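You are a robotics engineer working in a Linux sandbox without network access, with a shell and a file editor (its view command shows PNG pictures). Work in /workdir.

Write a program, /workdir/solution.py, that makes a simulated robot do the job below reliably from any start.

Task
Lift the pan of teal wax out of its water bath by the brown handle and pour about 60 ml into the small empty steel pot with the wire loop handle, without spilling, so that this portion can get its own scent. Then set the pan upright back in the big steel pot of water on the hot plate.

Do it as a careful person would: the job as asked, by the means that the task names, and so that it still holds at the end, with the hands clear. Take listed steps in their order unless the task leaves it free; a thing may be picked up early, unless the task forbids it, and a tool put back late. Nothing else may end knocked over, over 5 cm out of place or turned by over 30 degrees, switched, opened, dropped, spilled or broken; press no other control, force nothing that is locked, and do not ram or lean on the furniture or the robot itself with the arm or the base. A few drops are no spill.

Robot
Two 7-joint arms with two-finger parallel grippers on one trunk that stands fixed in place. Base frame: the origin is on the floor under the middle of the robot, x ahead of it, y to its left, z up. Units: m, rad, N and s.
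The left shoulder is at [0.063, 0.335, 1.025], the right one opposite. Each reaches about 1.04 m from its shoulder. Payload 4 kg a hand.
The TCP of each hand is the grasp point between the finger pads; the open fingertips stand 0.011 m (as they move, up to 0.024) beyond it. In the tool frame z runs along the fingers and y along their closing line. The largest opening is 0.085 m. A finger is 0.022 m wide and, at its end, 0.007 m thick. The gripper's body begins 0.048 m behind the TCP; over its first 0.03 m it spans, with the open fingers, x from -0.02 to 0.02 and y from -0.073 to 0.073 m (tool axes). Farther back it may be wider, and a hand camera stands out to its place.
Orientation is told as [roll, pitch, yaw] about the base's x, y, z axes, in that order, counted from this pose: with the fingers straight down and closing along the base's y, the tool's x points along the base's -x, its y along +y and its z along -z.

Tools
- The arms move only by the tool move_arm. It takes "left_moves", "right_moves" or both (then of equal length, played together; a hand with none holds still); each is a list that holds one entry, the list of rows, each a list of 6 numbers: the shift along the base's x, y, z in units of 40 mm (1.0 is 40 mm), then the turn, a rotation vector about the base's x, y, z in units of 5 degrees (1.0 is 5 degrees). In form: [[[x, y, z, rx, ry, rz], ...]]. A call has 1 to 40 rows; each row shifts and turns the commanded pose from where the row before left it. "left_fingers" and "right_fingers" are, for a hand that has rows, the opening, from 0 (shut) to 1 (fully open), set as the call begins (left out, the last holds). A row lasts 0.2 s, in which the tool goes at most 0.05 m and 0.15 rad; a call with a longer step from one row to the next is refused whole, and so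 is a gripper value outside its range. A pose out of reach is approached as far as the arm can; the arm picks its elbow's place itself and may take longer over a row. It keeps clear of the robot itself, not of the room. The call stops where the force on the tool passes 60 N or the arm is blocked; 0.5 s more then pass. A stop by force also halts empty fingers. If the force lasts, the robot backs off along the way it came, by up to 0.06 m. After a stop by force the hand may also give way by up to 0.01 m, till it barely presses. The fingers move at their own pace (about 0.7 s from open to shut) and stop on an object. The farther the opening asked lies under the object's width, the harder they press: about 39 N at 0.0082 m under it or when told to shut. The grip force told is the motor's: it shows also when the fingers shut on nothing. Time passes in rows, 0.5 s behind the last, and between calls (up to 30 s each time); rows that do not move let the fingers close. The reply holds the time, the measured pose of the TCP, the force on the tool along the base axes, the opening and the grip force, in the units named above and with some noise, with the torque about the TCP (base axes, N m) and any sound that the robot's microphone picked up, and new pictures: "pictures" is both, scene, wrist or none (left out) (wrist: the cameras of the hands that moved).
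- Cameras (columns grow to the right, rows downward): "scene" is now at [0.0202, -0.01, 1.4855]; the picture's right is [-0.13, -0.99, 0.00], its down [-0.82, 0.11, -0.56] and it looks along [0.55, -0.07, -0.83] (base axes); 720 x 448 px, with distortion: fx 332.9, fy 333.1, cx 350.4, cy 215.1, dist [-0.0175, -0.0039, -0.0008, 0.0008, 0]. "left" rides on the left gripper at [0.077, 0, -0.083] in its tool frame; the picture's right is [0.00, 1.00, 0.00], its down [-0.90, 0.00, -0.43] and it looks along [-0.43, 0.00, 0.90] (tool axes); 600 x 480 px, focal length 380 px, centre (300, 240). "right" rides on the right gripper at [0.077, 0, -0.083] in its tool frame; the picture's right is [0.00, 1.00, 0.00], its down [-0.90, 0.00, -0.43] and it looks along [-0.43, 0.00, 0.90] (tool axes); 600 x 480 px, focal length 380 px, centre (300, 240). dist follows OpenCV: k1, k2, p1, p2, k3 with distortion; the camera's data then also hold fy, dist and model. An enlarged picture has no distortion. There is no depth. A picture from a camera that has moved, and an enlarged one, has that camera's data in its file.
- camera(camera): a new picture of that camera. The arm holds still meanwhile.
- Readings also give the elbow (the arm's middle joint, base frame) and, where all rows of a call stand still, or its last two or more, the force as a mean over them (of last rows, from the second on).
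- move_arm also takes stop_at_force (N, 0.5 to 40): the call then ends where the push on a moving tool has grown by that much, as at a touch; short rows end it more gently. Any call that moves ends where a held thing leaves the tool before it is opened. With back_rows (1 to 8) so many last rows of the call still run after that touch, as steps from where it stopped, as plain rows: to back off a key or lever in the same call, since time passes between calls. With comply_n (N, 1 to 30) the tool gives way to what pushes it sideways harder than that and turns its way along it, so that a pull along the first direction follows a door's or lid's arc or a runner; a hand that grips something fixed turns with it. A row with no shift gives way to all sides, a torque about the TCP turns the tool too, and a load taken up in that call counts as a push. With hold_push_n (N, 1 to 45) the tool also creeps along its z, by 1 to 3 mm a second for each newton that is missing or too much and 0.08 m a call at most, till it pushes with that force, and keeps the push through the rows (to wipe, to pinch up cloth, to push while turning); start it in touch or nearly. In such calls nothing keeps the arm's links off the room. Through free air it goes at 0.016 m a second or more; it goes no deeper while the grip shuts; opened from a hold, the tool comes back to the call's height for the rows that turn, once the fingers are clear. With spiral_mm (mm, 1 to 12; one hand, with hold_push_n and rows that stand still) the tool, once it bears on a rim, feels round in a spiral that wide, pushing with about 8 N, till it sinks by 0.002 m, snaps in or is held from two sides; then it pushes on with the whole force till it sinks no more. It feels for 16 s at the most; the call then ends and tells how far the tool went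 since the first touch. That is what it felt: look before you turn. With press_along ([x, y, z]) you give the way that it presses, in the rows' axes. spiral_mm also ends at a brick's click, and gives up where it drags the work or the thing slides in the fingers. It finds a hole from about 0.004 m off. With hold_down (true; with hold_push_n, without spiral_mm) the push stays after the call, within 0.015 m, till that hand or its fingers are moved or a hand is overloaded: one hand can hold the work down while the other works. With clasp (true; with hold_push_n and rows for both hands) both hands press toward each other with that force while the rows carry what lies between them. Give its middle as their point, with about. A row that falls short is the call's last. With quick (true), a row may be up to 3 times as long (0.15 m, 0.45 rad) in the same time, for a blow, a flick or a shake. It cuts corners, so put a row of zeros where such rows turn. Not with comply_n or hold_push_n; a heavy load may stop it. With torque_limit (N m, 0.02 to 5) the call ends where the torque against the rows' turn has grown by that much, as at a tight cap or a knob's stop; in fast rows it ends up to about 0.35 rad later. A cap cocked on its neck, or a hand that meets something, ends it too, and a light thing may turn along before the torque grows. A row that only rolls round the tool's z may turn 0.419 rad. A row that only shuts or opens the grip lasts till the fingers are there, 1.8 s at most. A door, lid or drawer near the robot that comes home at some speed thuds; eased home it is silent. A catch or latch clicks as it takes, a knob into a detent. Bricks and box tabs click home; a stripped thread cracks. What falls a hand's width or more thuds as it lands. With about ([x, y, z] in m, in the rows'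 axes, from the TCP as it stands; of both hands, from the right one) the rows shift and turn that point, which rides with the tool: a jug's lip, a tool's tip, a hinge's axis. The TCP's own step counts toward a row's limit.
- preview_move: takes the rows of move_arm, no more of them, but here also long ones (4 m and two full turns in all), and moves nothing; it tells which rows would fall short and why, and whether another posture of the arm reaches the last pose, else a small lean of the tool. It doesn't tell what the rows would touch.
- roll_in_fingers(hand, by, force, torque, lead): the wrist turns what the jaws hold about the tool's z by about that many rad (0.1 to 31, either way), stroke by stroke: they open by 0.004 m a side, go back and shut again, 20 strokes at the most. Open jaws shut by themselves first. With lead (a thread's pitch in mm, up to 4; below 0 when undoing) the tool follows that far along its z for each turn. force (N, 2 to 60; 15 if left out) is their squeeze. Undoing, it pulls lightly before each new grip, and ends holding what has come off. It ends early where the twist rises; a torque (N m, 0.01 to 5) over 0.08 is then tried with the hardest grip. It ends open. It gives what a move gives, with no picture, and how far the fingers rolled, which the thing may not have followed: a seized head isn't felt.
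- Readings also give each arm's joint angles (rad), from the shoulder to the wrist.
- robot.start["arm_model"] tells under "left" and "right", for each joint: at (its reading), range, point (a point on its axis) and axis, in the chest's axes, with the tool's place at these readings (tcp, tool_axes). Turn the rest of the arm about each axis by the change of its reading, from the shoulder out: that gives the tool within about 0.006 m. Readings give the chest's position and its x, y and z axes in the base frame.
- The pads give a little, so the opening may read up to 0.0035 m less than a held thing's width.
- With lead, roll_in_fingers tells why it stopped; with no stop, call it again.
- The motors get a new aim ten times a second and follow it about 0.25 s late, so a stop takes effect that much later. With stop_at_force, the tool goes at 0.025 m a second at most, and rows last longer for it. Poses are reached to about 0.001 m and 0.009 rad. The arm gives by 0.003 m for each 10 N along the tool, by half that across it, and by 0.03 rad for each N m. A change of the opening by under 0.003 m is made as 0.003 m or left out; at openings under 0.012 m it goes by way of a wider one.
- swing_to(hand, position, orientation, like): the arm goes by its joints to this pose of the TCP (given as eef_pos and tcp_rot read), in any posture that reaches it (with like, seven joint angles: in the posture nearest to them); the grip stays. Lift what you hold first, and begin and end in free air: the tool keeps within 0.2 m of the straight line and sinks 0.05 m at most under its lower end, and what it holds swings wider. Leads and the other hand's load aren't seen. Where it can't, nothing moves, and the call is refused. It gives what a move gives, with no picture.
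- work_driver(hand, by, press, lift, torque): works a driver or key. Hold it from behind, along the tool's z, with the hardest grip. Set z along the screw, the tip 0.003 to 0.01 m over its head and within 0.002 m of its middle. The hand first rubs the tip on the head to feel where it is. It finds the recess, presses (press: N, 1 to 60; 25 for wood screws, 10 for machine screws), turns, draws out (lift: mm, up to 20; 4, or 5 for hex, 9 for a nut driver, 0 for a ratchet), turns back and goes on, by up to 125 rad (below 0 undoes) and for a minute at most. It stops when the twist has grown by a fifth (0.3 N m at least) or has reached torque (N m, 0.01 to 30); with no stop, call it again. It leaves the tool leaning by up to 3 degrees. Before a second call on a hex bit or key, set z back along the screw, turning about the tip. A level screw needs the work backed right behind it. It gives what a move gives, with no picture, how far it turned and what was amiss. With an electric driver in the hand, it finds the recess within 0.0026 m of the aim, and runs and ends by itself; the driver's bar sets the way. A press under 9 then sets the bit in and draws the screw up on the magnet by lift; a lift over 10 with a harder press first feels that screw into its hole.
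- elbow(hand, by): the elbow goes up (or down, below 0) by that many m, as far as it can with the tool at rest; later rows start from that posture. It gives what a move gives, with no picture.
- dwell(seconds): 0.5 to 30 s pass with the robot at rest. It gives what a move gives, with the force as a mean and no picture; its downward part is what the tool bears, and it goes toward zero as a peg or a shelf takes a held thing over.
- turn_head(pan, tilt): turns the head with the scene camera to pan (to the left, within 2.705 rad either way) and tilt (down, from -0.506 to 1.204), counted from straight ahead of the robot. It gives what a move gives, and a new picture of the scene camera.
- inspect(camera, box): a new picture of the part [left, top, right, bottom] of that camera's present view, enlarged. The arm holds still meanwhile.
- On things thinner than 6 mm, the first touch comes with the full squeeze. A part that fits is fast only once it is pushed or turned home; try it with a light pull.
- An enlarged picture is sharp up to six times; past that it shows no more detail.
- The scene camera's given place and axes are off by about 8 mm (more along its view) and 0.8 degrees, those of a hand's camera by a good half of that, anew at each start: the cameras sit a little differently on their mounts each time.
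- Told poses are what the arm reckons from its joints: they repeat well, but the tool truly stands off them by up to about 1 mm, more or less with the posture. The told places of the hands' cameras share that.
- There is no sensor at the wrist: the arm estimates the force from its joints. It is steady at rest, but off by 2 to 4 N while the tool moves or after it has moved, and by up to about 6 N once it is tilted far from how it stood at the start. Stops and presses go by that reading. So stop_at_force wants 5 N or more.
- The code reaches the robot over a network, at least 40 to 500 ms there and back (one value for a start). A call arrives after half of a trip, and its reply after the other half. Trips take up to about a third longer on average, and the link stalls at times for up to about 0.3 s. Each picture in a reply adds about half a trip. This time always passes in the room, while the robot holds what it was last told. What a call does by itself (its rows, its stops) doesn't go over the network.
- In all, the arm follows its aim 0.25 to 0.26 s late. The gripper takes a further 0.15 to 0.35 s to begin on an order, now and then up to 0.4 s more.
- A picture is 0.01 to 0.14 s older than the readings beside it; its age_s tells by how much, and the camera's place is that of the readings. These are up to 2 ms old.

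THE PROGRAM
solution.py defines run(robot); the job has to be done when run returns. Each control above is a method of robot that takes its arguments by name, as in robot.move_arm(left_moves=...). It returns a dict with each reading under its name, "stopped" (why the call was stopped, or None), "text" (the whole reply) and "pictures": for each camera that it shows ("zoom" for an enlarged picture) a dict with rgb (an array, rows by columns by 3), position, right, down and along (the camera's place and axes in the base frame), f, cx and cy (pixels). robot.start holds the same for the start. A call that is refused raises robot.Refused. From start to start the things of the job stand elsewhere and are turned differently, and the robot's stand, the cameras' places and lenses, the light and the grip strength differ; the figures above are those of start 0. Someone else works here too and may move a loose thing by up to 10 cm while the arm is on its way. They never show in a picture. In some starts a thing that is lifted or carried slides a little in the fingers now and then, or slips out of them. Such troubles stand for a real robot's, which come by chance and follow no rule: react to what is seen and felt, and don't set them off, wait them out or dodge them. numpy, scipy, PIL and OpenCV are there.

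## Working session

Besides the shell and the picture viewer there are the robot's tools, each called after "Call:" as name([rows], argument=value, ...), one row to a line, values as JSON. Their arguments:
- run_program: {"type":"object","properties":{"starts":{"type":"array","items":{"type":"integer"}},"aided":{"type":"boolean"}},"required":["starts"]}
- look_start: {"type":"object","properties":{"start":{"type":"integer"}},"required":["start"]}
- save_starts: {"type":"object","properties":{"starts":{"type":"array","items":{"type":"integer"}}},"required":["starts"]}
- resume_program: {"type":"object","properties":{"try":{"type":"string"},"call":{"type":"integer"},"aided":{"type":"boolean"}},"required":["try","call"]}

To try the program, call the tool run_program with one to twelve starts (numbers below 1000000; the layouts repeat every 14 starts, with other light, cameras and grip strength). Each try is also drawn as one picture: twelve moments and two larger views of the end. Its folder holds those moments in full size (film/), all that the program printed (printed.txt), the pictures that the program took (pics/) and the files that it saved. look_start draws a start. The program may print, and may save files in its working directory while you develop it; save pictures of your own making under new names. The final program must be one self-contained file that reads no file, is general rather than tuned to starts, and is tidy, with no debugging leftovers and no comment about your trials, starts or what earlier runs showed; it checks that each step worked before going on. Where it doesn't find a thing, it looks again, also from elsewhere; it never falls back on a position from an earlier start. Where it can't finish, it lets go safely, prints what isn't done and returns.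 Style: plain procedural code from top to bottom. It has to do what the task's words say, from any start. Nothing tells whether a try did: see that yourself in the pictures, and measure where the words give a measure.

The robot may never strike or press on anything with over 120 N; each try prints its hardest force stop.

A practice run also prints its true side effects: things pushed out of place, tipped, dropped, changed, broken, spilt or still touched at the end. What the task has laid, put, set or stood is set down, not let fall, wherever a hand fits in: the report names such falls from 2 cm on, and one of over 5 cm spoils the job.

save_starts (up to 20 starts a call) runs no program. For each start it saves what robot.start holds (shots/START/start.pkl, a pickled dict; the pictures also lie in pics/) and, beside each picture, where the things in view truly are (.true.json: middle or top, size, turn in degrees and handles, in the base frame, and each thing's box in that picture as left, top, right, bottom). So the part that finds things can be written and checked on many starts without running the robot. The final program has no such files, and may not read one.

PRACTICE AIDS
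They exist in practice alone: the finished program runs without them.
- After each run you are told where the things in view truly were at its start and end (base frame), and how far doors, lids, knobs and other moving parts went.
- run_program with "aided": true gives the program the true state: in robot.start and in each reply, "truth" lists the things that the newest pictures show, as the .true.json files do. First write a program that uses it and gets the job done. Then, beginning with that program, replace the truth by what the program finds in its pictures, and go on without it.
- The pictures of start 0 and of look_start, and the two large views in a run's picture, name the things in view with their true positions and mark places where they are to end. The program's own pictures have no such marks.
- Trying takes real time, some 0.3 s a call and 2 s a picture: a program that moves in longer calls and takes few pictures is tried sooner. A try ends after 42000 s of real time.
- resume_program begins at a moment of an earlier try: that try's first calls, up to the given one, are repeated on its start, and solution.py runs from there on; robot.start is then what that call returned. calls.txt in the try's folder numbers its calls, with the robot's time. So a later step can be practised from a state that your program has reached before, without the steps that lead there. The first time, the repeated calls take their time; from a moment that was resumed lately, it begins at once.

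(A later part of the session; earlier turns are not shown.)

Call:
run_program(starts=[47,48,49,50,51,52,53,54,55,56,57,58])

```text
start 47: the program ran to its end; ended at 120 s after 75 calls; force stops 0; side effects: none; picture: runs/032_start47/film.png
truly, at the start (base frame, m): wax pan middle [0.445, -0.059, 0.998], turned 76.0 degrees; melting pot middle [0.885, 0.246, 0.909], turned -65.0 degrees; steel pot middle [0.431, -0.128, 0.987], turned -90.0 degrees; flower glass middle [0.422, 0.178, 0.913], turned -88.0 degrees; flower glass middle [0.421, 0.237, 0.913], turned -73.0 degrees; heat dial middle [0.341, -0.139, 0.912], turned to 0.0 degrees (shut 0.0, open 210.0); hot plate middle [0.431, -0.128, 0.915], turned -90.0 degrees; flower glass middle [0.479, 0.179, 0.913], turned -52.0 degrees; stirring spoon middle [0.46, 0.12, 0.887], turned 2.0 degrees; flower glass middle [0.478, 0.237, 0.913], turned -46.0 degrees; flower glass middle [0.42, 0.295, 0.913], turned -77.0 degrees; paper towel middle [0.449, 0.048, 0.881], its own corners [[0.346, 0.142, 0.88], [0.345, -0.044, 0.88], [0.552, -0.045, 0.881], [0.553, 0.14, 0.881]], 100% lying open; front glass carton middle [0.472, 0.282, 0.912], turned -89.0 degrees; flower glass middle [0.536, 0.18, 0.913], turned -87.0 degrees; flower glass middle [0.477, 0.295, 0.913], turned -79.0 degrees; used tissue middle [0.361, 0.305, 0.881], its own corners [[0.343, 0.341, 0.884], [0.345, 0.267, 0.882], [0.378, 0.268, 0.883], [0.377, 0.342, 0.881]], 100% lying open
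truly, at the end (base frame, m): wax pan middle [0.447, -0.065, 0.998], turned 76.0 degrees; melting pot middle [0.885, 0.246, 0.909], turned -65.0 degrees; water bath top [0.431, -0.128, 0.953], turned -90.0 degrees; flower glass middle [0.477, 0.295, 0.913], turned -79.0 degrees; flower glass middle [0.42, 0.295, 0.913], turned -77.0 degrees; flower glass middle [0.478, 0.237, 0.913], turned -46.0 degrees; flower glass middle [0.421, 0.237, 0.913], turned -73.0 degrees; front glass carton middle [0.472, 0.282, 0.912], turned -89.0 degrees; flower glass middle [0.419, 0.353, 0.913], turned -54.0 degrees; flower glass middle [0.476, 0.354, 0.913], turned -45.0 degrees; flower glass middle [0.534, 0.296, 0.913], turned -87.0 degrees; flower glass middle [0.535, 0.238, 0.913], turned -78.0 degrees; flower glass middle [0.479, 0.179, 0.913], turned -52.0 degrees; flower glass middle [0.422, 0.178, 0.913], turned -88.0 degrees; flower glass middle [0.533, 0.355, 0.913], turned -68.0 degrees; flower glass middle [0.536, 0.18, 0.913], turned -87.0 degrees
truly, parts that move: heat dial turns from 0 (shut) to 210 (open) degrees: 0 at the start, 0 to 0 on the way, 0 at the end; lamp key slides from 0 (shut) to 2 (open) mm: -0 at the start, -0 to -0 on the way, -0 at the end
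Poured about 61 ml; the pan is back in its bath.

start 48: the program ran to its end; ended at 109 s after 61 calls; force stops 0; side effects: none; picture: runs/032_start48/film.png
truly, at the start (base frame, m): wax pan middle [0.395, -0.059, 0.998], turned 76.0 degrees; melting pot middle [0.888, 0.082, 0.909], turned -131.0 degrees; water bath top [0.381, -0.128, 0.953], turned -90.0 degrees; steel pot middle [0.381, -0.128, 0.987], turned -90.0 degrees; hot plate middle [0.381, -0.128, 0.915], turned -90.0 degrees; glue stick middle [0.519, -0.165, 0.927], turned -23.0 degrees; glue stick middle [0.519, -0.179, 0.923], turned -42.0 degrees; glue stick middle [0.533, -0.184, 0.925], turned -17.0 degrees; glue stick middle [0.519, -0.151, 0.924], turned -3.0 degrees; glue stick middle [0.533, -0.17, 0.925], turned -9.0 degrees; glue stick middle [0.547, -0.179, 0.927], turned -69.0 degrees; glue stick middle [0.519, -0.136, 0.924], turned -57.0 degrees; glue stick middle [0.533, -0.156, 0.925], turned -51.0 degrees; glitter tube cap middle [0.586, -0.181, 0.951], turned -90.0 degrees; flower glass middle [0.372, 0.178, 0.913], turned -88.0 degrees; glue stick middle [0.533, -0.141, 0.927], turned -56.0 degrees
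truly, at the end (base frame, m): wax pan middle [0.397, -0.064, 0.998], turned 76.0 degrees; melting pot middle [0.888, 0.082, 0.909], turned -131.0 degrees; water bath top [0.381, -0.128, 0.953], turned -90.0 degrees; chopstick middle [0.618, 0.358, 0.974], turned -28.0 degrees; kidney dish middle [0.584, 0.352, 0.965], turned -90.0 degrees; flower glass middle [0.427, 0.295, 0.913], turned -79.0 degrees; flower glass middle [0.428, 0.237, 0.913], turned -46.0 degrees; used wick tab middle [0.62, 0.301, 0.958], turned -90.0 degrees; flower glass middle [0.484, 0.296, 0.913], turned -87.0 degrees; flower glass middle [0.485, 0.238, 0.913], turned -78.0 degrees; used wick tab middle [0.624, 0.287, 0.958], turned -90.0 degrees; chopstick middle [0.629, 0.367, 0.975], turned -30.0 degrees; front glass carton middle [0.422, 0.282, 0.912], turned -89.0 degrees; used wick tab middle [0.637, 0.285, 0.958], turned -90.0 degrees; flower glass middle [0.37, 0.295, 0.913], turned -77.0 degrees; flower glass middle [0.371, 0.237, 0.913], turned -73.0 degrees
Poured about 63 ml; the pan is back in its bath.

start 49: the program ran to its end; ended at 125 s after 62 calls; force stops 0; side effects: none; picture: runs/032_start49/film.png
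truly, at the start (base frame, m): wax pan middle [0.345, -0.009, 0.998], turned 76.0 degrees; melting pot middle [0.771, 0.028, 0.909], turned 123.0 degrees; steel pot middle [0.331, -0.078, 0.987], turned -90.0 degrees; flower glass middle [0.379, 0.229, 0.913], turned -52.0 degrees; flower glass middle [0.322, 0.228, 0.913], turned -88.0 degrees; paper towel middle [0.349, 0.098, 0.881], its own corners [[0.246, 0.192, 0.88], [0.245, 0.007, 0.88], [0.452, 0.005, 0.881], [0.453, 0.19, 0.881]], 100% lying open; stirring spoon middle [0.36, 0.17, 0.887], turned 2.0 degrees; plastic stirrer middle [0.491, -0.021, 0.949], turned 13.0 degrees; flower glass middle [0.436, 0.23, 0.913], turned -87.0 degrees; set wax cup middle [0.463, -0.027, 0.916], turned -38.0 degrees; flower glass middle [0.378, 0.287, 0.913], turned -46.0 degrees; flower glass middle [0.321, 0.287, 0.913], turned -73.0 degrees; paper towel middle [0.491, 0.094, 0.88], its own corners [[0.39, 0.182, 0.88], [0.395, 0.001, 0.88], [0.593, 0.006, 0.88], [0.588, 0.187, 0.88]], 100% lying open; flower glass middle [0.509, 0.222, 0.913], turned -90.0 degrees; hot plate middle [0.331, -0.078, 0.915], turned -90.0 degrees; flower glass middle [0.435, 0.288, 0.913], turned -78.0 degrees
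truly, at the end (base frame, m): wax pan middle [0.347, -0.014, 0.998], turned 76.0 degrees; melting pot middle [0.771, 0.028, 0.909], turned 123.0 degrees; water bath top [0.331, -0.078, 0.953], turned -90.0 degrees; used wick tab middle [0.57, 0.351, 0.958], turned -90.0 degrees; chopstick middle [0.568, 0.408, 0.974], turned -28.0 degrees; used wick tab middle [0.572, 0.367, 0.958], turned -90.0 degrees; used wick tab middle [0.563, 0.383, 0.958], turned -90.0 degrees; used wick tab middle [0.589, 0.358, 0.958], turned -90.0 degrees; kidney dish middle [0.534, 0.402, 0.965], turned -90.0 degrees; cut wick end middle [0.564, 0.392, 0.957], turned -5.0 degrees; chopstick middle [0.579, 0.417, 0.975], turned -30.0 degrees; cut wick end middle [0.58, 0.375, 0.957], turned -77.0 degrees; used wick tab middle [0.556, 0.401, 0.958], turned -90.0 degrees; flower glass middle [0.435, 0.288, 0.913], turned -78.0 degrees; flower glass middle [0.436, 0.23, 0.913], turned -87.0 degrees; cut wick end middle [0.585, 0.384, 0.957], turned -76.0 degrees
truly, parts that move: heat dial turns from 0 (shut) to 210 (open) degrees: 0 at the start, 0 to 0 on the way, 0 at the end
Poured about 66 ml; the pan is back in its bath.

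start 50: the program ran to its end; ended at 103 s after 61 calls; force stops 0; side effects: none; picture: runs/032_start50/film.png
truly, at the start (base frame, m): wax pan middle [0.345, -0.059, 0.998], turned 76.0 degrees; melting pot middle [0.902, -0.079, 0.909], turned -84.0 degrees; water bath top [0.331, -0.128, 0.953], turned -90.0 degrees; steel pot middle [0.331, -0.128, 0.987], turned -90.0 degrees; flower glass middle [0.379, 0.179, 0.913], turned -52.0 degrees; hot plate middle [0.331, -0.128, 0.915], turned -90.0 degrees; flower glass middle [0.322, 0.178, 0.913], turned -88.0 degrees; flower glass middle [0.436, 0.18, 0.913], turned -87.0 degrees; plastic stirrer middle [0.491, -0.071, 0.949], turned 13.0 degrees; stirring spoon middle [0.36, 0.12, 0.887], turned 2.0 degrees; paper towel middle [0.349, 0.048, 0.881], its own corners [[0.246, 0.142, 0.88], [0.245, -0.043, 0.88], [0.452, -0.045, 0.881], [0.453, 0.14, 0.881]], 100% lying open; heat dial middle [0.241, -0.139, 0.912], turned to 0.0 degrees (shut 0.0, open 210.0); glue stick middle [0.469, -0.165, 0.927], turned -23.0 degrees; glue stick middle [0.469, -0.179, 0.923], turned -42.0 degrees; glue stick middle [0.469, -0.151, 0.924], turned -3.0 degrees; flower glass middle [0.378, 0.237, 0.913], turned -46.0 degrees
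truly, at the end (base frame, m): wax pan middle [0.347, -0.064, 0.998], turned 76.0 degrees; melting pot middle [0.902, -0.079, 0.909], turned -84.0 degrees; water bath top [0.331, -0.128, 0.953], turned -90.0 degrees; chopstick middle [0.568, 0.358, 0.974], turned -28.0 degrees; used wick tab middle [0.57, 0.301, 0.958], turned -90.0 degrees; kidney dish middle [0.534, 0.352, 0.965], turned -90.0 degrees; chopstick middle [0.579, 0.367, 0.975], turned -30.0 degrees; used wick tab middle [0.574, 0.287, 0.958], turned -90.0 degrees; used wick tab middle [0.563, 0.333, 0.958], turned -90.0 degrees; used wick tab middle [0.572, 0.317, 0.958], turned -90.0 degrees; used wick tab middle [0.556, 0.351, 0.958], turned -90.0 degrees; cut wick end middle [0.564, 0.342, 0.957], turned -5.0 degrees; used wick tab middle [0.547, 0.368, 0.958], turned -90.0 degrees; used wick tab middle [0.587, 0.285, 0.958], turned -90.0 degrees; cut wick end middle [0.58, 0.325, 0.957], turned -77.0 degrees; used wick tab middle [0.589, 0.308, 0.958], turned -90.0 degrees
truly, parts that move: heat dial turns from 0 (shut) to 210 (open) degrees: 0 at the start, 0 to 0 on the way, 0 at the end
Poured about 60 ml; the pan is back in its bath.

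start 51: the program ran to its end; ended at 103 s after 61 calls; force stops 0; side effects: none; picture: runs/032_start51/film.png
truly, at the start (base frame, m): wax pan middle [0.345, -0.009, 0.998], turned 76.0 degrees; melting pot middle [0.798, 0.301, 0.909], turned 38.0 degrees; water bath top [0.331, -0.078, 0.953], turned -90.0 degrees; steel pot middle [0.331, -0.078, 0.987], turned -90.0 degrees; hot plate middle [0.331, -0.078, 0.915], turned -90.0 degrees; flower glass middle [0.379, 0.229, 0.913], turned -52.0 degrees; flower glass middle [0.436, 0.23, 0.913], turned -87.0 degrees; glue stick middle [0.469, -0.115, 0.927], turned -23.0 degrees; glue stick middle [0.469, -0.101, 0.924], turned -3.0 degrees; flower glass middle [0.378, 0.287, 0.913], turned -46.0 degrees; glue stick middle [0.469, -0.086, 0.924], turned -57.0 degrees; flower glass middle [0.435, 0.288, 0.913], turned -78.0 degrees; plastic stirrer middle [0.491, -0.021, 0.949], turned 13.0 degrees; glue stick middle [0.469, -0.129, 0.923], turned -42.0 degrees; flower glass middle [0.322, 0.228, 0.913], turned -88.0 degrees; glue stick middle [0.483, -0.091, 0.927], turned -56.0 degrees
truly, at the end (base frame, m): wax pan middle [0.347, -0.015, 0.998], turned 76.0 degrees; melting pot middle [0.798, 0.301, 0.909], turned 38.0 degrees; water bath top [0.331, -0.078, 0.953], turned -90.0 degrees; used wick tab middle [0.574, 0.337, 0.958], turned -90.0 degrees; used wick tab middle [0.57, 0.351, 0.958], turned -90.0 degrees; used wick tab middle [0.587, 0.335, 0.958], turned -90.0 degrees; chopstick middle [0.568, 0.408, 0.974], turned -28.0 degrees; used wick tab middle [0.597, 0.344, 0.958], turned -90.0 degrees; kidney dish middle [0.534, 0.402, 0.965], turned -90.0 degrees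; chopstick middle [0.579, 0.417, 0.975], turned -30.0 degrees; flower glass middle [0.435, 0.288, 0.913], turned -78.0 degrees; flower glass middle [0.436, 0.23, 0.913], turned -87.0 degrees; used wick tab middle [0.547, 0.418, 0.958], turned -90.0 degrees; flower glass middle [0.506, 0.28, 0.913], turned -89.0 degrees; flower glass middle [0.378, 0.287, 0.913], turned -46.0 degrees; flower glass middle [0.509, 0.222, 0.913], turned -90.0 degrees
truly, parts that move: heat dial turns from 0 (shut) to 210 (open) degrees: 0 at the start, 0 to 0 on the way, 0 at the end
Poured about 61 ml; the pan is back in its bath.

start 52: the program ran to its end; ended at 106 s after 62 calls; force stops 0; side effects: none; picture: runs/032_start52/film.png
truly, at the start (base frame, m): wax pan middle [0.395, 0.041, 0.998], turned 76.0 degrees; melting pot middle [0.802, 0.215, 0.909], turned -91.0 degrees; steel pot middle [0.381, -0.028, 0.987], turned -90.0 degrees; flower glass middle [0.372, 0.278, 0.913], turned -88.0 degrees; flower glass middle [0.429, 0.279, 0.913], turned -52.0 degrees; flower glass middle [0.486, 0.28, 0.913], turned -87.0 degrees; flower glass middle [0.371, 0.337, 0.913], turned -73.0 degrees; flower glass middle [0.428, 0.337, 0.913], turned -46.0 degrees; stirring spoon middle [0.41, 0.22, 0.887], turned 2.0 degrees; flower glass middle [0.485, 0.338, 0.913], turned -78.0 degrees; hot plate middle [0.381, -0.028, 0.915], turned -90.0 degrees; paper towel middle [0.399, 0.148, 0.881], its own corners [[0.296, 0.242, 0.88], [0.295, 0.057, 0.88], [0.502, 0.055, 0.881], [0.503, 0.24, 0.881]], 100% lying open; front glass carton middle [0.422, 0.382, 0.912], turned -89.0 degrees; heat dial middle [0.291, -0.039, 0.912], turned to 0.0 degrees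 (shut 0.0, open 210.0); flower glass middle [0.559, 0.272, 0.913], turned -90.0 degrees; flower glass middle [0.37, 0.395, 0.913], turned -77.0 degrees
truly, at the end (base frame, m): wax pan middle [0.397, 0.034, 0.998], turned 76.0 degrees; melting pot middle [0.802, 0.215, 0.909], turned -91.0 degrees; water bath top [0.381, -0.028, 0.953], turned -90.0 degrees; flower glass middle [0.429, 0.279, 0.913], turned -52.0 degrees; flower glass middle [0.486, 0.28, 0.913], turned -87.0 degrees; flower glass middle [0.428, 0.337, 0.913], turned -46.0 degrees; flower glass middle [0.485, 0.338, 0.913], turned -78.0 degrees; flower glass middle [0.372, 0.278, 0.913], turned -88.0 degrees; flower glass middle [0.371, 0.337, 0.913], turned -73.0 degrees; flower glass middle [0.559, 0.272, 0.913], turned -90.0 degrees; flower glass middle [0.556, 0.33, 0.913], turned -89.0 degrees; front glass carton middle [0.422, 0.382, 0.912], turned -89.0 degrees; flower glass middle [0.427, 0.395, 0.913], turned -79.0 degrees; flower glass middle [0.484, 0.396, 0.913], turned -87.0 degrees; flower glass middle [0.37, 0.395, 0.913], turned -77.0 degrees; stirring spoon middle [0.41, 0.22, 0.887], turned 2.0 degrees
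truly, parts that move: heat dial turns from 0 (shut) to 210 (open) degrees: 0 at the start, 0 to 0 on the way, 0 at the end
Poured about 57 ml; the pan is back in its bath.

start 53: the program ran to its end; ended at 129 s after 61 calls; force stops 0; side effects: none; picture: runs/032_start53/film.png
truly, at the start (base frame, m): wax pan middle [0.345, -0.009, 0.998], turned 76.0 degrees; melting pot middle [0.837, 0.167, 0.909], turned -78.0 degrees; water bath top [0.331, -0.078, 0.953], turned -90.0 degrees; steel pot middle [0.331, -0.078, 0.987], turned -90.0 degrees; glitter tube cap middle [0.536, -0.131, 0.951], turned -90.0 degrees; glue stick middle [0.469, -0.115, 0.927], turned -23.0 degrees; glitter tube cap middle [0.54, -0.115, 0.951], turned -90.0 degrees; glitter tube cap middle [0.534, -0.099, 0.951], turned -90.0 degrees; glue stick middle [0.469, -0.129, 0.923], turned -42.0 degrees; glue stick middle [0.483, -0.134, 0.925], turned -17.0 degrees; glue stick middle [0.483, -0.12, 0.925], turned -9.0 degrees; glue stick middle [0.497, -0.129, 0.927], turned -69.0 degrees; glue stick middle [0.497, -0.115, 0.928], turned -83.0 degrees; glue stick middle [0.469, -0.101, 0.924], turned -3.0 degrees; glue stick middle [0.483, -0.106, 0.925], turned -51.0 degrees; glue stick middle [0.483, -0.091, 0.927], turned -56.0 degrees
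truly, at the end (base frame, m): wax pan middle [0.347, -0.014, 0.998], turned 75.0 degrees; melting pot middle [0.837, 0.167, 0.909], turned -78.0 degrees; water bath top [0.331, -0.078, 0.953], turned -90.0 degrees; used wick tab middle [0.574, 0.337, 0.958], turned -90.0 degrees; used wick tab middle [0.57, 0.351, 0.958], turned -90.0 degrees; used wick tab middle [0.587, 0.335, 0.958], turned -90.0 degrees; chopstick middle [0.568, 0.408, 0.974], turned -28.0 degrees; used wick tab middle [0.597, 0.344, 0.958], turned -90.0 degrees; kidney dish middle [0.534, 0.402, 0.965], turned -90.0 degrees; chopstick middle [0.579, 0.417, 0.975], turned -30.0 degrees; flower glass middle [0.435, 0.288, 0.913], turned -78.0 degrees; flower glass middle [0.436, 0.23, 0.913], turned -87.0 degrees; flower glass middle [0.506, 0.28, 0.913], turned -89.0 degrees; flower glass middle [0.378, 0.287, 0.913], turned -46.0 degrees; flower glass middle [0.509, 0.222, 0.913], turned -90.0 degrees; wax cake middle [0.573, 0.39, 0.951], turned -90.0 degrees
Poured about 63 ml; the pan is back in its bath.

start 54: the program ran to its end; ended at 104 s after 61 calls; force stops 0; side effects: none; picture: runs/032_start54/film.png
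truly, at the start (base frame, m): wax pan middle [0.445, 0.041, 0.998], turned 76.0 degrees; melting pot middle [0.942, 0.323, 0.909], turned -12.0 degrees; steel pot middle [0.431, -0.028, 0.987], turned -90.0 degrees; heat dial middle [0.341, -0.039, 0.912], turned to 0.0 degrees (shut 0.0, open 210.0); hot plate middle [0.431, -0.028, 0.915], turned -90.0 degrees; glue stick middle [0.569, -0.065, 0.927], turned -23.0 degrees; glue stick middle [0.569, -0.079, 0.923], turned -42.0 degrees; glue stick middle [0.583, -0.084, 0.925], turned -17.0 degrees; glue stick middle [0.583, -0.07, 0.925], turned -9.0 degrees; glue stick middle [0.583, -0.056, 0.925], turned -51.0 degrees; glue stick middle [0.583, -0.041, 0.927], turned -56.0 degrees; glue stick middle [0.597, -0.079, 0.927], turned -69.0 degrees; glue stick middle [0.597, -0.065, 0.928], turned -83.0 degrees; glue stick middle [0.597, -0.051, 0.924], turned -11.0 degrees; plastic stirrer middle [0.591, 0.029, 0.949], turned 13.0 degrees; set wax cup middle [0.563, 0.023, 0.916], turned -38.0 degrees
truly, at the end (base frame, m): wax pan middle [0.447, 0.035, 0.998], turned 76.0 degrees; melting pot middle [0.942, 0.323, 0.909], turned -12.0 degrees; water bath top [0.431, -0.028, 0.953], turned -90.0 degrees; flower glass middle [0.422, 0.278, 0.913], turned -88.0 degrees; flower glass middle [0.479, 0.279, 0.913], turned -52.0 degrees; flower glass middle [0.421, 0.337, 0.913], turned -73.0 degrees; flower glass middle [0.478, 0.337, 0.913], turned -46.0 degrees; flower glass middle [0.536, 0.28, 0.913], turned -87.0 degrees; flower glass middle [0.535, 0.338, 0.913], turned -78.0 degrees; front glass carton middle [0.472, 0.382, 0.912], turned -89.0 degrees; flower glass middle [0.42, 0.395, 0.913], turned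 -77.0 degrees; flower glass middle [0.477, 0.395, 0.913], turned -79.0 degrees; stirring spoon middle [0.46, 0.22, 0.887], turned 2.0 degrees; flower glass middle [0.534, 0.396, 0.913], turned -87.0 degrees; flower glass middle [0.609, 0.272, 0.913], turned -90.0 degrees; flower glass middle [0.606, 0.33, 0.913], turned -89.0 degrees
truly, parts that move: heat dial turns from 0 (shut) to 210 (open) degrees: 0 at the start, 0 to 0 on the way, 0 at the end
Poured about 61 ml; the pan is back in its bath.

start 55: the program ran to its end; ended at 111 s after 61 calls; force stops 0; side effects: none; picture: runs/032_start55/film.png
truly, at the start (base frame, m): wax pan middle [0.345, -0.059, 0.998], turned 76.0 degrees; melting pot middle [0.779, 0.148, 0.909], turned 178.0 degrees; water bath top [0.331, -0.128, 0.953], turned -90.0 degrees; steel pot middle [0.331, -0.128, 0.987], turned -90.0 degrees; glue stick middle [0.469, -0.165, 0.927], turned -23.0 degrees; glitter tube cap middle [0.536, -0.181, 0.951], turned -90.0 degrees; glue stick middle [0.469, -0.179, 0.923], turned -42.0 degrees; glue stick middle [0.483, -0.184, 0.925], turned -17.0 degrees; glue stick middle [0.483, -0.17, 0.925], turned -9.0 degrees; glitter tube cap middle [0.534, -0.149, 0.951], turned -90.0 degrees; glue stick middle [0.469, -0.151, 0.924], turned -3.0 degrees; glitter tube cap middle [0.54, -0.165, 0.951], turned -90.0 degrees; glue stick middle [0.497, -0.179, 0.927], turned -69.0 degrees; glue stick middle [0.483, -0.156, 0.925], turned -51.0 degrees; glue stick middle [0.497, -0.165, 0.928], turned -83.0 degrees; glue stick middle [0.483, -0.141, 0.927], turned -56.0 degrees
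truly, at the end (base frame, m): wax pan middle [0.347, -0.065, 0.998], turned 76.0 degrees; melting pot middle [0.779, 0.148, 0.909], turned 178.0 degrees; water bath top [0.331, -0.128, 0.953], turned -90.0 degrees; chopstick middle [0.568, 0.358, 0.974], turned -28.0 degrees; kidney dish middle [0.534, 0.352, 0.965], turned -90.0 degrees; used wick tab middle [0.57, 0.301, 0.958], turned -90.0 degrees; chopstick middle [0.579, 0.367, 0.975], turned -30.0 degrees; used wick tab middle [0.574, 0.287, 0.958], turned -90.0 degrees; used wick tab middle [0.563, 0.333, 0.958], turned -90.0 degrees; used wick tab middle [0.572, 0.317, 0.958], turned -90.0 degrees; used wick tab middle [0.556, 0.351, 0.958], turned -90.0 degrees; used wick tab middle [0.547, 0.368, 0.958], turned -90.0 degrees; used wick tab middle [0.587, 0.285, 0.958], turned -90.0 degrees; used wick tab middle [0.589, 0.308, 0.958], turned -90.0 degrees; used wick tab middle [0.597, 0.294, 0.958], turned -90.0 degrees; used wick tab middle [0.573, 0.357, 0.958], turned -90.0 degrees
truly, parts that move: heat dial turns from 0 (shut) to 210 (open) degrees: 0 at the start, 0 to 0 on the way, 0 at the end; lamp key slides from 0 (shut) to 2 (open) mm: -0 at the start, -0 to -0 on the way, -0 at the end
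Poured about 58 ml; the pan is back in its bath.

start 56: the program ran to its end; ended at 125 s after 63 calls; force stops 0; side effects: none; picture: runs/032_start56/film.png
truly, at the start (base frame, m): wax pan middle [0.395, -0.009, 0.998], turned 76.0 degrees; melting pot middle [0.843, 0.287, 0.909], turned 30.0 degrees; water bath top [0.381, -0.078, 0.953], turned -90.0 degrees; steel pot middle [0.381, -0.078, 0.987], turned -90.0 degrees; flower glass middle [0.429, 0.229, 0.913], turned -52.0 degrees; flower glass middle [0.372, 0.228, 0.913], turned -88.0 degrees; glue stick middle [0.519, -0.115, 0.927], turned -23.0 degrees; glue stick middle [0.519, -0.129, 0.923], turned -42.0 degrees; flower glass middle [0.486, 0.23, 0.913], turned -87.0 degrees; glue stick middle [0.533, -0.134, 0.925], turned -17.0 degrees; glue stick middle [0.533, -0.12, 0.925], turned -9.0 degrees; glue stick middle [0.519, -0.101, 0.924], turned -3.0 degrees; hot plate middle [0.381, -0.078, 0.915], turned -90.0 degrees; glue stick middle [0.547, -0.129, 0.927], turned -69.0 degrees; glitter tube cap middle [0.586, -0.131, 0.951], turned -90.0 degrees; glue stick middle [0.533, -0.106, 0.925], turned -51.0 degrees
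truly, at the end (base frame, m): wax pan middle [0.396, -0.014, 0.998], turned 76.0 degrees; melting pot middle [0.843, 0.287, 0.909], turned 30.0 degrees; water bath top [0.381, -0.078, 0.953], turned -90.0 degrees; flower glass middle [0.428, 0.287, 0.913], turned -46.0 degrees; flower glass middle [0.485, 0.288, 0.913], turned -78.0 degrees; flower glass middle [0.429, 0.229, 0.913], turned -52.0 degrees; flower glass middle [0.486, 0.23, 0.913], turned -87.0 degrees; flower glass middle [0.427, 0.345, 0.913], turned -79.0 degrees; flower glass middle [0.371, 0.287, 0.913], turned -73.0 degrees; flower glass middle [0.484, 0.346, 0.913], turned -87.0 degrees; flower glass middle [0.372, 0.228, 0.913], turned -88.0 degrees; front glass carton middle [0.422, 0.332, 0.912], turned -89.0 degrees; chopstick middle [0.618, 0.408, 0.974], turned -28.0 degrees; flower glass middle [0.556, 0.28, 0.913], turned -89.0 degrees; kidney dish middle [0.584, 0.402, 0.965], turned -90.0 degrees; flower glass middle [0.37, 0.345, 0.913], turned -77.0 degrees
Poured about 60 ml; the pan is back in its bath.

start 57: the program ran to its end; ended at 114 s after 62 calls; force stops 0; side effects: none; picture: runs/032_start57/film.png
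truly, at the start (base frame, m): wax pan middle [0.345, 0.041, 0.998], turned 76.0 degrees; melting pot middle [0.919, 0.019, 0.909], turned -87.0 degrees; water bath top [0.331, -0.028, 0.953], turned -90.0 degrees; glitter tube cap middle [0.536, -0.081, 0.951], turned -90.0 degrees; steel pot middle [0.331, -0.028, 0.987], turned -90.0 degrees; glue stick middle [0.483, -0.084, 0.925], turned -17.0 degrees; glue stick middle [0.469, -0.079, 0.923], turned -42.0 degrees; glue stick middle [0.469, -0.065, 0.927], turned -23.0 degrees; glitter tube cap middle [0.54, -0.065, 0.951], turned -90.0 degrees; glue stick middle [0.497, -0.079, 0.927], turned -69.0 degrees; glue stick middle [0.483, -0.07, 0.925], turned -9.0 degrees; glue stick middle [0.511, -0.084, 0.926], turned -45.0 degrees; glitter tube cap middle [0.534, -0.049, 0.951], turned -90.0 degrees; glue stick middle [0.497, -0.065, 0.928], turned -83.0 degrees; glue stick middle [0.483, -0.056, 0.925], turned -51.0 degrees; glue stick middle [0.469, -0.051, 0.924], turned -3.0 degrees
truly, at the end (base frame, m): wax pan middle [0.346, 0.036, 0.998], turned 76.0 degrees; melting pot middle [0.919, 0.019, 0.909], turned -87.0 degrees; water bath top [0.331, -0.028, 0.953], turned -90.0 degrees; flower glass middle [0.436, 0.28, 0.913], turned -87.0 degrees; used wick tab middle [0.574, 0.387, 0.958], turned -90.0 degrees; used wick tab middle [0.57, 0.401, 0.958], turned -90.0 degrees; flower glass middle [0.509, 0.272, 0.913], turned -90.0 degrees; flower glass middle [0.435, 0.338, 0.913], turned -78.0 degrees; flower glass middle [0.379, 0.279, 0.913], turned -52.0 degrees; cut wick end middle [0.584, 0.401, 0.956], turned -52.0 degrees; flower glass middle [0.506, 0.33, 0.913], turned -89.0 degrees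; used wick tab middle [0.572, 0.417, 0.958], turned -90.0 degrees; flower glass middle [0.378, 0.337, 0.913], turned -46.0 degrees; used wick tab middle [0.589, 0.408, 0.958], turned -90.0 degrees; fragrance bottle cap middle [0.626, 0.157, 0.964], turned -80.0 degrees; used wick tab middle [0.563, 0.433, 0.958], turned -90.0 degrees
truly, parts that move: heat dial turns from 0 (shut) to 210 (open) degrees: 0 at the start, 0 to 0 on the way, 0 at the end
Poured about 65 ml; the pan is back in its bath.

start 58: the program ran to its end; ended at 118 s after 61 calls; force stops 0; side effects: none; picture: runs/032_start58/film.png
truly, at the start (base frame, m): wax pan middle [0.395, 0.041, 0.998], turned 76.0 degrees; melting pot middle [0.913, 0.264, 0.909], turned 98.0 degrees; water bath top [0.381, -0.028, 0.953], turned -90.0 degrees; steel pot middle [0.381, -0.028, 0.987], turned -90.0 degrees; hot plate middle [0.381, -0.028, 0.915], turned -90.0 degrees; heat dial middle [0.291, -0.039, 0.912], turned to 0.0 degrees (shut 0.0, open 210.0); glue stick middle [0.519, -0.065, 0.927], turned -23.0 degrees; glue stick middle [0.519, -0.079, 0.923], turned -42.0 degrees; glue stick middle [0.519, -0.051, 0.924], turned -3.0 degrees; flower glass middle [0.429, 0.279, 0.913], turned -52.0 degrees; glue stick middle [0.519, -0.036, 0.924], turned -57.0 degrees; flower glass middle [0.372, 0.278, 0.913], turned -88.0 degrees; glue stick middle [0.533, -0.07, 0.925], turned -9.0 degrees; glue stick middle [0.533, -0.084, 0.925], turned -17.0 degrees; glue stick middle [0.533, -0.041, 0.927], turned -56.0 degrees; glue stick middle [0.533, -0.056, 0.925], turned -51.0 degrees
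truly, at the end (base frame, m): wax pan middle [0.397, 0.036, 0.998], turned 76.0 degrees; melting pot middle [0.913, 0.264, 0.909], turned 98.0 degrees; water bath top [0.381, -0.028, 0.953], turned -90.0 degrees; flower glass middle [0.429, 0.279, 0.913], turned -52.0 degrees; flower glass middle [0.486, 0.28, 0.913], turned -87.0 degrees; flower glass middle [0.428, 0.337, 0.913], turned -46.0 degrees; flower glass middle [0.485, 0.338, 0.913], turned -78.0 degrees; flower glass middle [0.372, 0.278, 0.913], turned -88.0 degrees; flower glass middle [0.371, 0.337, 0.913], turned -73.0 degrees; flower glass middle [0.559, 0.272, 0.913], turned -90.0 degrees; flower glass middle [0.556, 0.33, 0.913], turned -89.0 degrees; front glass carton middle [0.422, 0.382, 0.912], turned -89.0 degrees; flower glass middle [0.427, 0.395, 0.913], turned -79.0 degrees; flower glass middle [0.484, 0.396, 0.913], turned -87.0 degrees; flower glass middle [0.37, 0.395, 0.913], turned -77.0 degrees; stirring spoon middle [0.41, 0.22, 0.887], turned 2.0 degrees
truly, parts that move: heat dial turns from 0 (shut) to 210 (open) degrees: 0 at the start, 0 to 0 on the way, 0 at the end
Poured about 64 ml; the pan is back in its bath.
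```

```bash
cd /workdir; ls runs | tail -15; ls runs/032_start47; cat runs/032_start47/calls.txt; cat runs/032_start47/printed.txt; wc -l solution.py
```

```text
030_start44
031_start38
031_start40
032_start47
032_start48
032_start49
032_start50
032_start51
032_start52
032_start53
032_start54
032_start55
032_start56
032_start57
032_start58
calls.txt
film
film.png
pics
printed.txt
solution.py
1 3.9 s swing_to
2 11.3 s swing_to
3 12.6 s turn_head
4 13.9 s turn_head
5 15.6 s move_arm
6 15.7 s camera
7 16.0 s inspect
8 16.2 s camera
9 16.5 s inspect
10 16.6 s camera
11 19.5 s move_arm
12 21.0 s move_arm
13 21.1 s camera
14 25.2 s move_arm
15 27.9 s move_arm
16 28.0 s inspect
17 29.7 s move_arm
18 29.8 s inspect
19 31.9 s move_arm
20 32.0 s inspect
21 36.1 s move_arm
22 36.2 s camera
23 44.2 s move_arm
24 46.2 s dwell
25 46.3 s inspect
26 46.6 s inspect
27 49.0 s move_arm
28 49.0 s inspect
29 49.3 s inspect
30 50.5 s move_arm
31 57.5 s move_arm
32 57.5 s inspect
33 60.1 s move_arm
34 61.2 s move_arm
35 61.3 s camera
36 62.6 s move_arm
37 64.6 s dwell
38 64.7 s inspect
39 65.0 s inspect
40 65.2 s inspect
41 68.0 s move_arm
42 68.1 s inspect
43 68.3 s inspect
44 69.6 s move_arm
45 76.5 s move_arm
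46 76.6 s inspect
47 79.3 s move_arm
48 79.4 s camera
49 80.6 s move_arm
50 82.7 s dwell
51 82.8 s inspect
52 83.1 s inspect
53 83.3 s inspect
54 84.7 s move_arm
55 88.7 s move_arm
56 88.8 s camera
57 96.0 s move_arm
58 96.1 s inspect
59 96.4 s camera
60 97.6 s move_arm
61 97.7 s inspect
62 101.8 s move_arm
63 101.9 s inspect
64 103.6 s move_arm
65 107.3 s move_arm
66 109.9 s move_arm
67 111.9 s move_arm
68 113.1 s move_arm
69 114.2 s move_arm
70 114.3 s camera
71 114.7 s inspect
72 116.0 s move_arm
73 116.0 s camera
74 117.7 s swing_to
75 120.3 s swing_to
Poured about 61 ml; the pan is back in its bath.
813 solution.py
```

View /workdir/runs/032_start47/film.png

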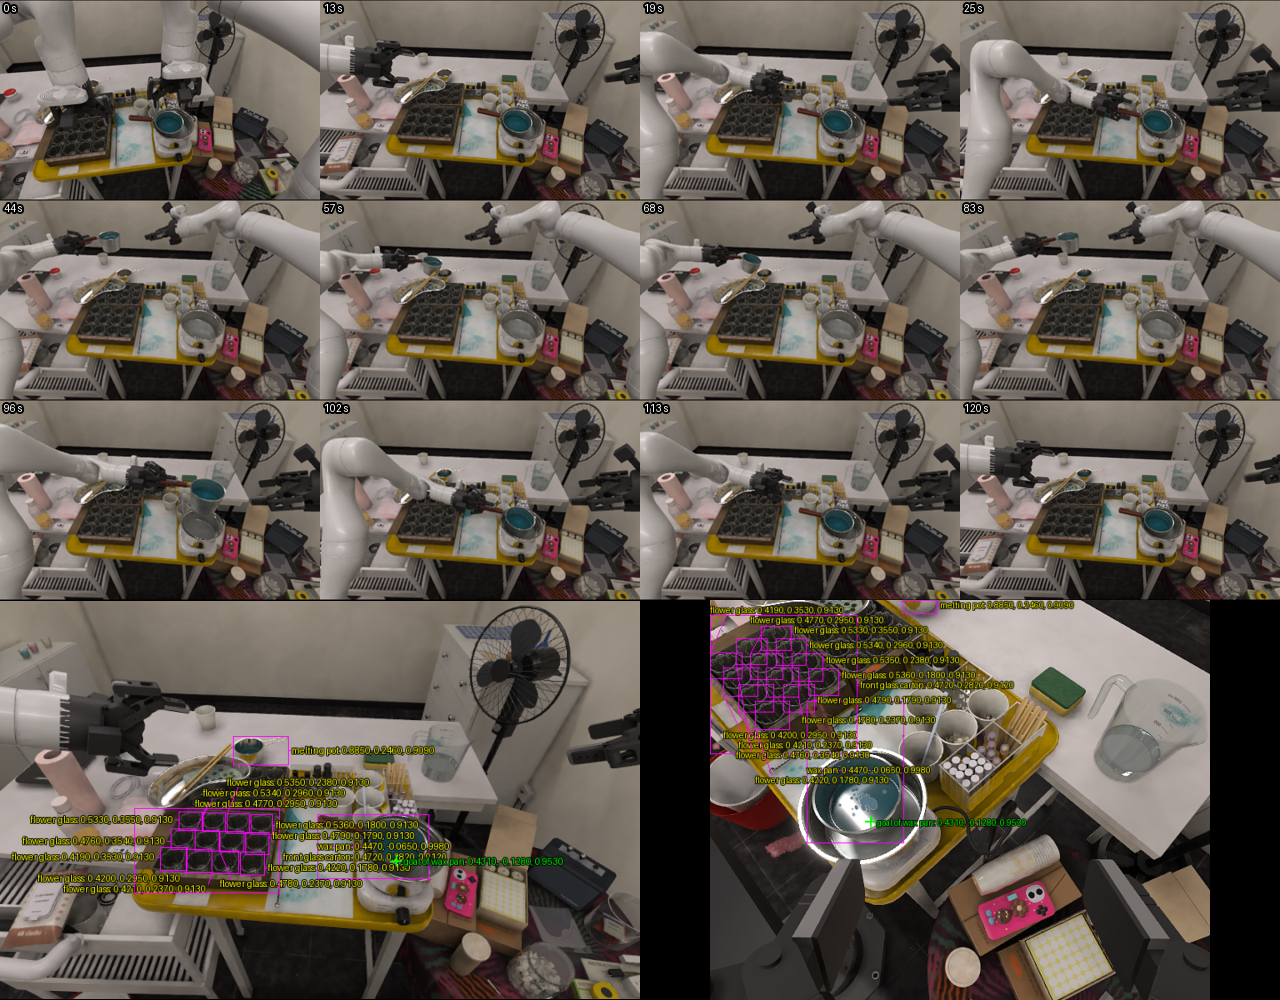

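```bash
cd /workdir; ls runs/032_start47/pics runs/032_start48/pics; cat dev/t1.py; cat dev/sheet.py; cat dev/w3.py; for d in runs/032_*; do echo $d $(wc -l < $d/calls.txt) $(cat $d/printed.txt); cmp $d/solution.py solution.py; done
```

```text
runs/032_start47/pics:
000_left.json
000_left.png
000_right.json
000_right.png
000_scene.json
000_scene.png
004_scene.json
004_scene.png
005_scene.json
005_scene.png
007_right.json
007_right.png
008_zoom.json
008_zoom.png
009_right.json
009_right.png
010_zoom.json
010_zoom.png
011_right.json
011_right.png
015_right.json
015_right.png
019_zoom.json
019_zoom.png
021_zoom.json
021_zoom.png
024_zoom.json
024_zoom.png
026_right.json
026_right.png
030_zoom.json
030_zoom.png
031_zoom.json
031_zoom.png
033_zoom.json
033_zoom.png
034_zoom.json
034_zoom.png
039_zoom.json
039_zoom.png
042_right.json
042_right.png
046_zoom.json
046_zoom.png
047_zoom.json
047_zoom.png
048_zoom.json
048_zoom.png
051_zoom.json
051_zoom.png
052_zoom.json
052_zoom.png
056_zoom.json
056_zoom.png
058_right.json
058_right.png
062_zoom.json
062_zoom.png
063_zoom.json
063_zoom.png
064_zoom.json
064_zoom.png
068_right.json
068_right.png
071_zoom.json
071_zoom.png
072_right.json
072_right.png
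074_zoom.json
074_zoom.png
077_zoom.json
077_zoom.png
086_right.json
086_right.png
087_zoom.json
087_zoom.png
089_right.json
089_right.png

runs/032_start48/pics:
000_left.json
000_left.png
000_right.json
000_right.png
000_scene.json
000_scene.png
005_scene.json
005_scene.png
006_scene.json
006_scene.png
008_right.json
008_right.png
009_zoom.json
009_zoom.png
010_right.json
010_right.png
011_zoom.json
011_zoom.png
012_right.json
012_right.png
016_right.json
016_right.png
020_zoom.json
020_zoom.png
022_zoom.json
022_zoom.png
025_zoom.json
025_zoom.png
027_right.json
027_right.png
031_zoom.json
031_zoom.png
032_zoom.json
032_zoom.png
035_zoom.json
035_zoom.png
036_zoom.json
036_zoom.png
040_zoom.json
040_zoom.png
042_right.json
042_right.png
046_zoom.json
046_zoom.png
047_zoom.json
047_zoom.png
048_zoom.json
048_zoom.png
052_right.json
052_right.png
055_zoom.json
055_zoom.png
056_right.json
056_right.png
058_zoom.json
058_zoom.png
061_zoom.json
061_zoom.png
070_right.json
070_right.png
071_zoom.json
071_zoom.png
073_right.json
073_right.png
import sys,json,glob,pickle,time; sys.path.insert(0,'/workdir')
from PIL import Image
from solution import *
np.set_printoptions(precision=4, suppress=True, linewidth=170)
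def raw(path):
    path=path.replace('.png','')
    if not path.startswith('/'): path='/workdir/runs/'+path
    p=json.load(open(path+'.json')); p['rgb']=np.array(Image.open(path+'.png').convert('RGB')); return p
def P(path,mount=np.eye(3)): return pinhole(raw(path),mount)
def save(img,name='a'): Image.fromarray(np.clip(img,0,255).astype(np.uint8)).save(f'/workdir/pics/{name}.png')
def layout(i):
    T={}
    for f in glob.glob(f'/workdir/shots/{i%14}/pics/*.true.json'):
        for t in json.load(open(f))['things']: T[t['name']]=t
    w,m=T['wax pan'],T['melting pot']
    c=np.array(w['centre'])-.0535*level_direction(np.radians(w['yaw']));c[2]=1.033
    s=np.array(m['centre'])-.045*level_direction(np.radians(m['yaw']));s[2]=.934
    return c,s,np.array(T['steel pot']['centre'])*[1,1,0]+[0,0,1.025]
if __name__=='__main__':
    print([ (t,round(volume_under(PAN_WALL,0,np.radians(t)))) for t in (30,35,38,39,40,43,46,46.5,50,55)])
    print([round(volume_under(PAN_WALL,d)) for d in (.039,.047)],[round(volume_under(POT_WALL,d)) for d in (.033,.035,0)])
    for n in ('003_start0/pics/004_zoom','003_start0/pics/007_zoom','003_start0/pics/010_zoom','005_start0/pics/004_left','005_start0/pics/002_left','007_start0/pics/038_zoom','007_start0/pics/040_zoom'):
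        p=P(n); t=time.time(); c,nn,sh=fit_teal_rim(p,np.array([.382,-.061,1.033]),UP,PAN_RIM,.01,False); c2,n2,sh2=fit_teal_rim(p,c,UP,PAN_RIM,.003,True)
        d=wax_depth(p,c,UP,PAN_WALL,(.022,.058)); print(n,c,round(sh,2),n2,np.array(d),round(volume_under(PAN_WALL,d[0])),handle_direction(p,c),round(time.time()-t,2))
    for n in ('007_start0/pics/023_zoom','007_start0/pics/043_zoom','007_start0/pics/045_zoom','007_start0/pics/046_zoom'):
        p=P(n); c,nn,sh=fit_teal_rim(p,np.array([.805,.264,.934]),UP,POT_RIM,.008,False); d=wax_depth(p,c,UP,POT_WALL,(.02,.046)); print(n,c,round(sh,2),np.array(d),round(volume_under(POT_WALL,d[0])))
    for i in range(14):
        c,s,b=layout(i); p=P(f'/workdir/shots/{i}/pics/000_scene'); C=pan_candidates(p)
        c1,_,sh=fit_teal_rim(p,C[0],UP,PAN_RIM,.01,False); h=handle_direction(p,c1)
        print(i,len(C),C[0]-c,c1-c,round(sh,2),h and round(np.degrees(h),1))
import sys
from PIL import Image, ImageDraw
def sheet(files, cols, out, size=None):
    ims=[Image.open(f).convert('RGB') for f in files]
    if size: ims=[i.resize((size,int(i.height*size/i.width)),Image.LANCZOS) for i in ims]
    w=max(i.width for i in ims); h=max(i.height for i in ims)
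    W=Image.new('RGB',(w*cols,h*((len(ims)+cols-1)//cols)))
    for j,(im,f) in enumerate(zip(ims,files)):
        ImageDraw.Draw(im).text((3,3),'/'.join(f.split('/')[-3::2]),fill=(255,255,0))
        W.paste(im,((j%cols)*w,(j//cols)*h))
    W.save(out)
if __name__=='__main__':
    cols,size=int(sys.argv[1]),int(sys.argv[2])
    sheet(sys.argv[3:],cols,'/workdir/pics/a.png',size or None)
from t1 import *
def rim(p):
    best=None
    for g in pan_candidates(p)[:2]:
        for n0 in (UP,unit(np.array([0,-.45,.89]))):
            r=fit_teal_rim(p,g,n0,PAN_RIM,True)
            if best is None or r[2]>best[2]: best=r
            if r[2]>.9: return r
    return None
if __name__=='__main__':
  for run in sys.argv[1:]:
    out=[]
    for f in sorted(glob.glob(f'/workdir/runs/{run}/pics/*zoom.png')):
        p=P(f); r=rim(p)
        if r is None or r[1][2]<.99 or r[0][2]<1.0: continue
        c,n,sh=r; d=wax_depth(p,c,n,PAN_WALL,(.017,.068)); out.append(f"{f[-12:-9]}:{np.degrees(np.arcsin(unit(p['eye']-c)[2])):.0f}°{d and d*1000 or 0:.1f}")
    print(run,*out)
runs/032_start47 75 Poured about 61 ml; the pan is back in its bath.
runs/032_start48 61 Poured about 63 ml; the pan is back in its bath.
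runs/032_start49 62 Poured about 66 ml; the pan is back in its bath.
runs/032_start50 61 Poured about 60 ml; the pan is back in its bath.
runs/032_start51 61 Poured about 61 ml; the pan is back in its bath.
runs/032_start52 62 Poured about 57 ml; the pan is back in its bath.
runs/032_start53 61 Poured about 63 ml; the pan is back in its bath.
runs/032_start54 61 Poured about 61 ml; the pan is back in its bath.
runs/032_start55 61 Poured about 58 ml; the pan is back in its bath.
runs/032_start56 63 Poured about 60 ml; the pan is back in its bath.
runs/032_start57 62 Poured about 65 ml; the pan is back in its bath.
runs/032_start58 61 Poured about 64 ml; the pan is back in its bath.
```

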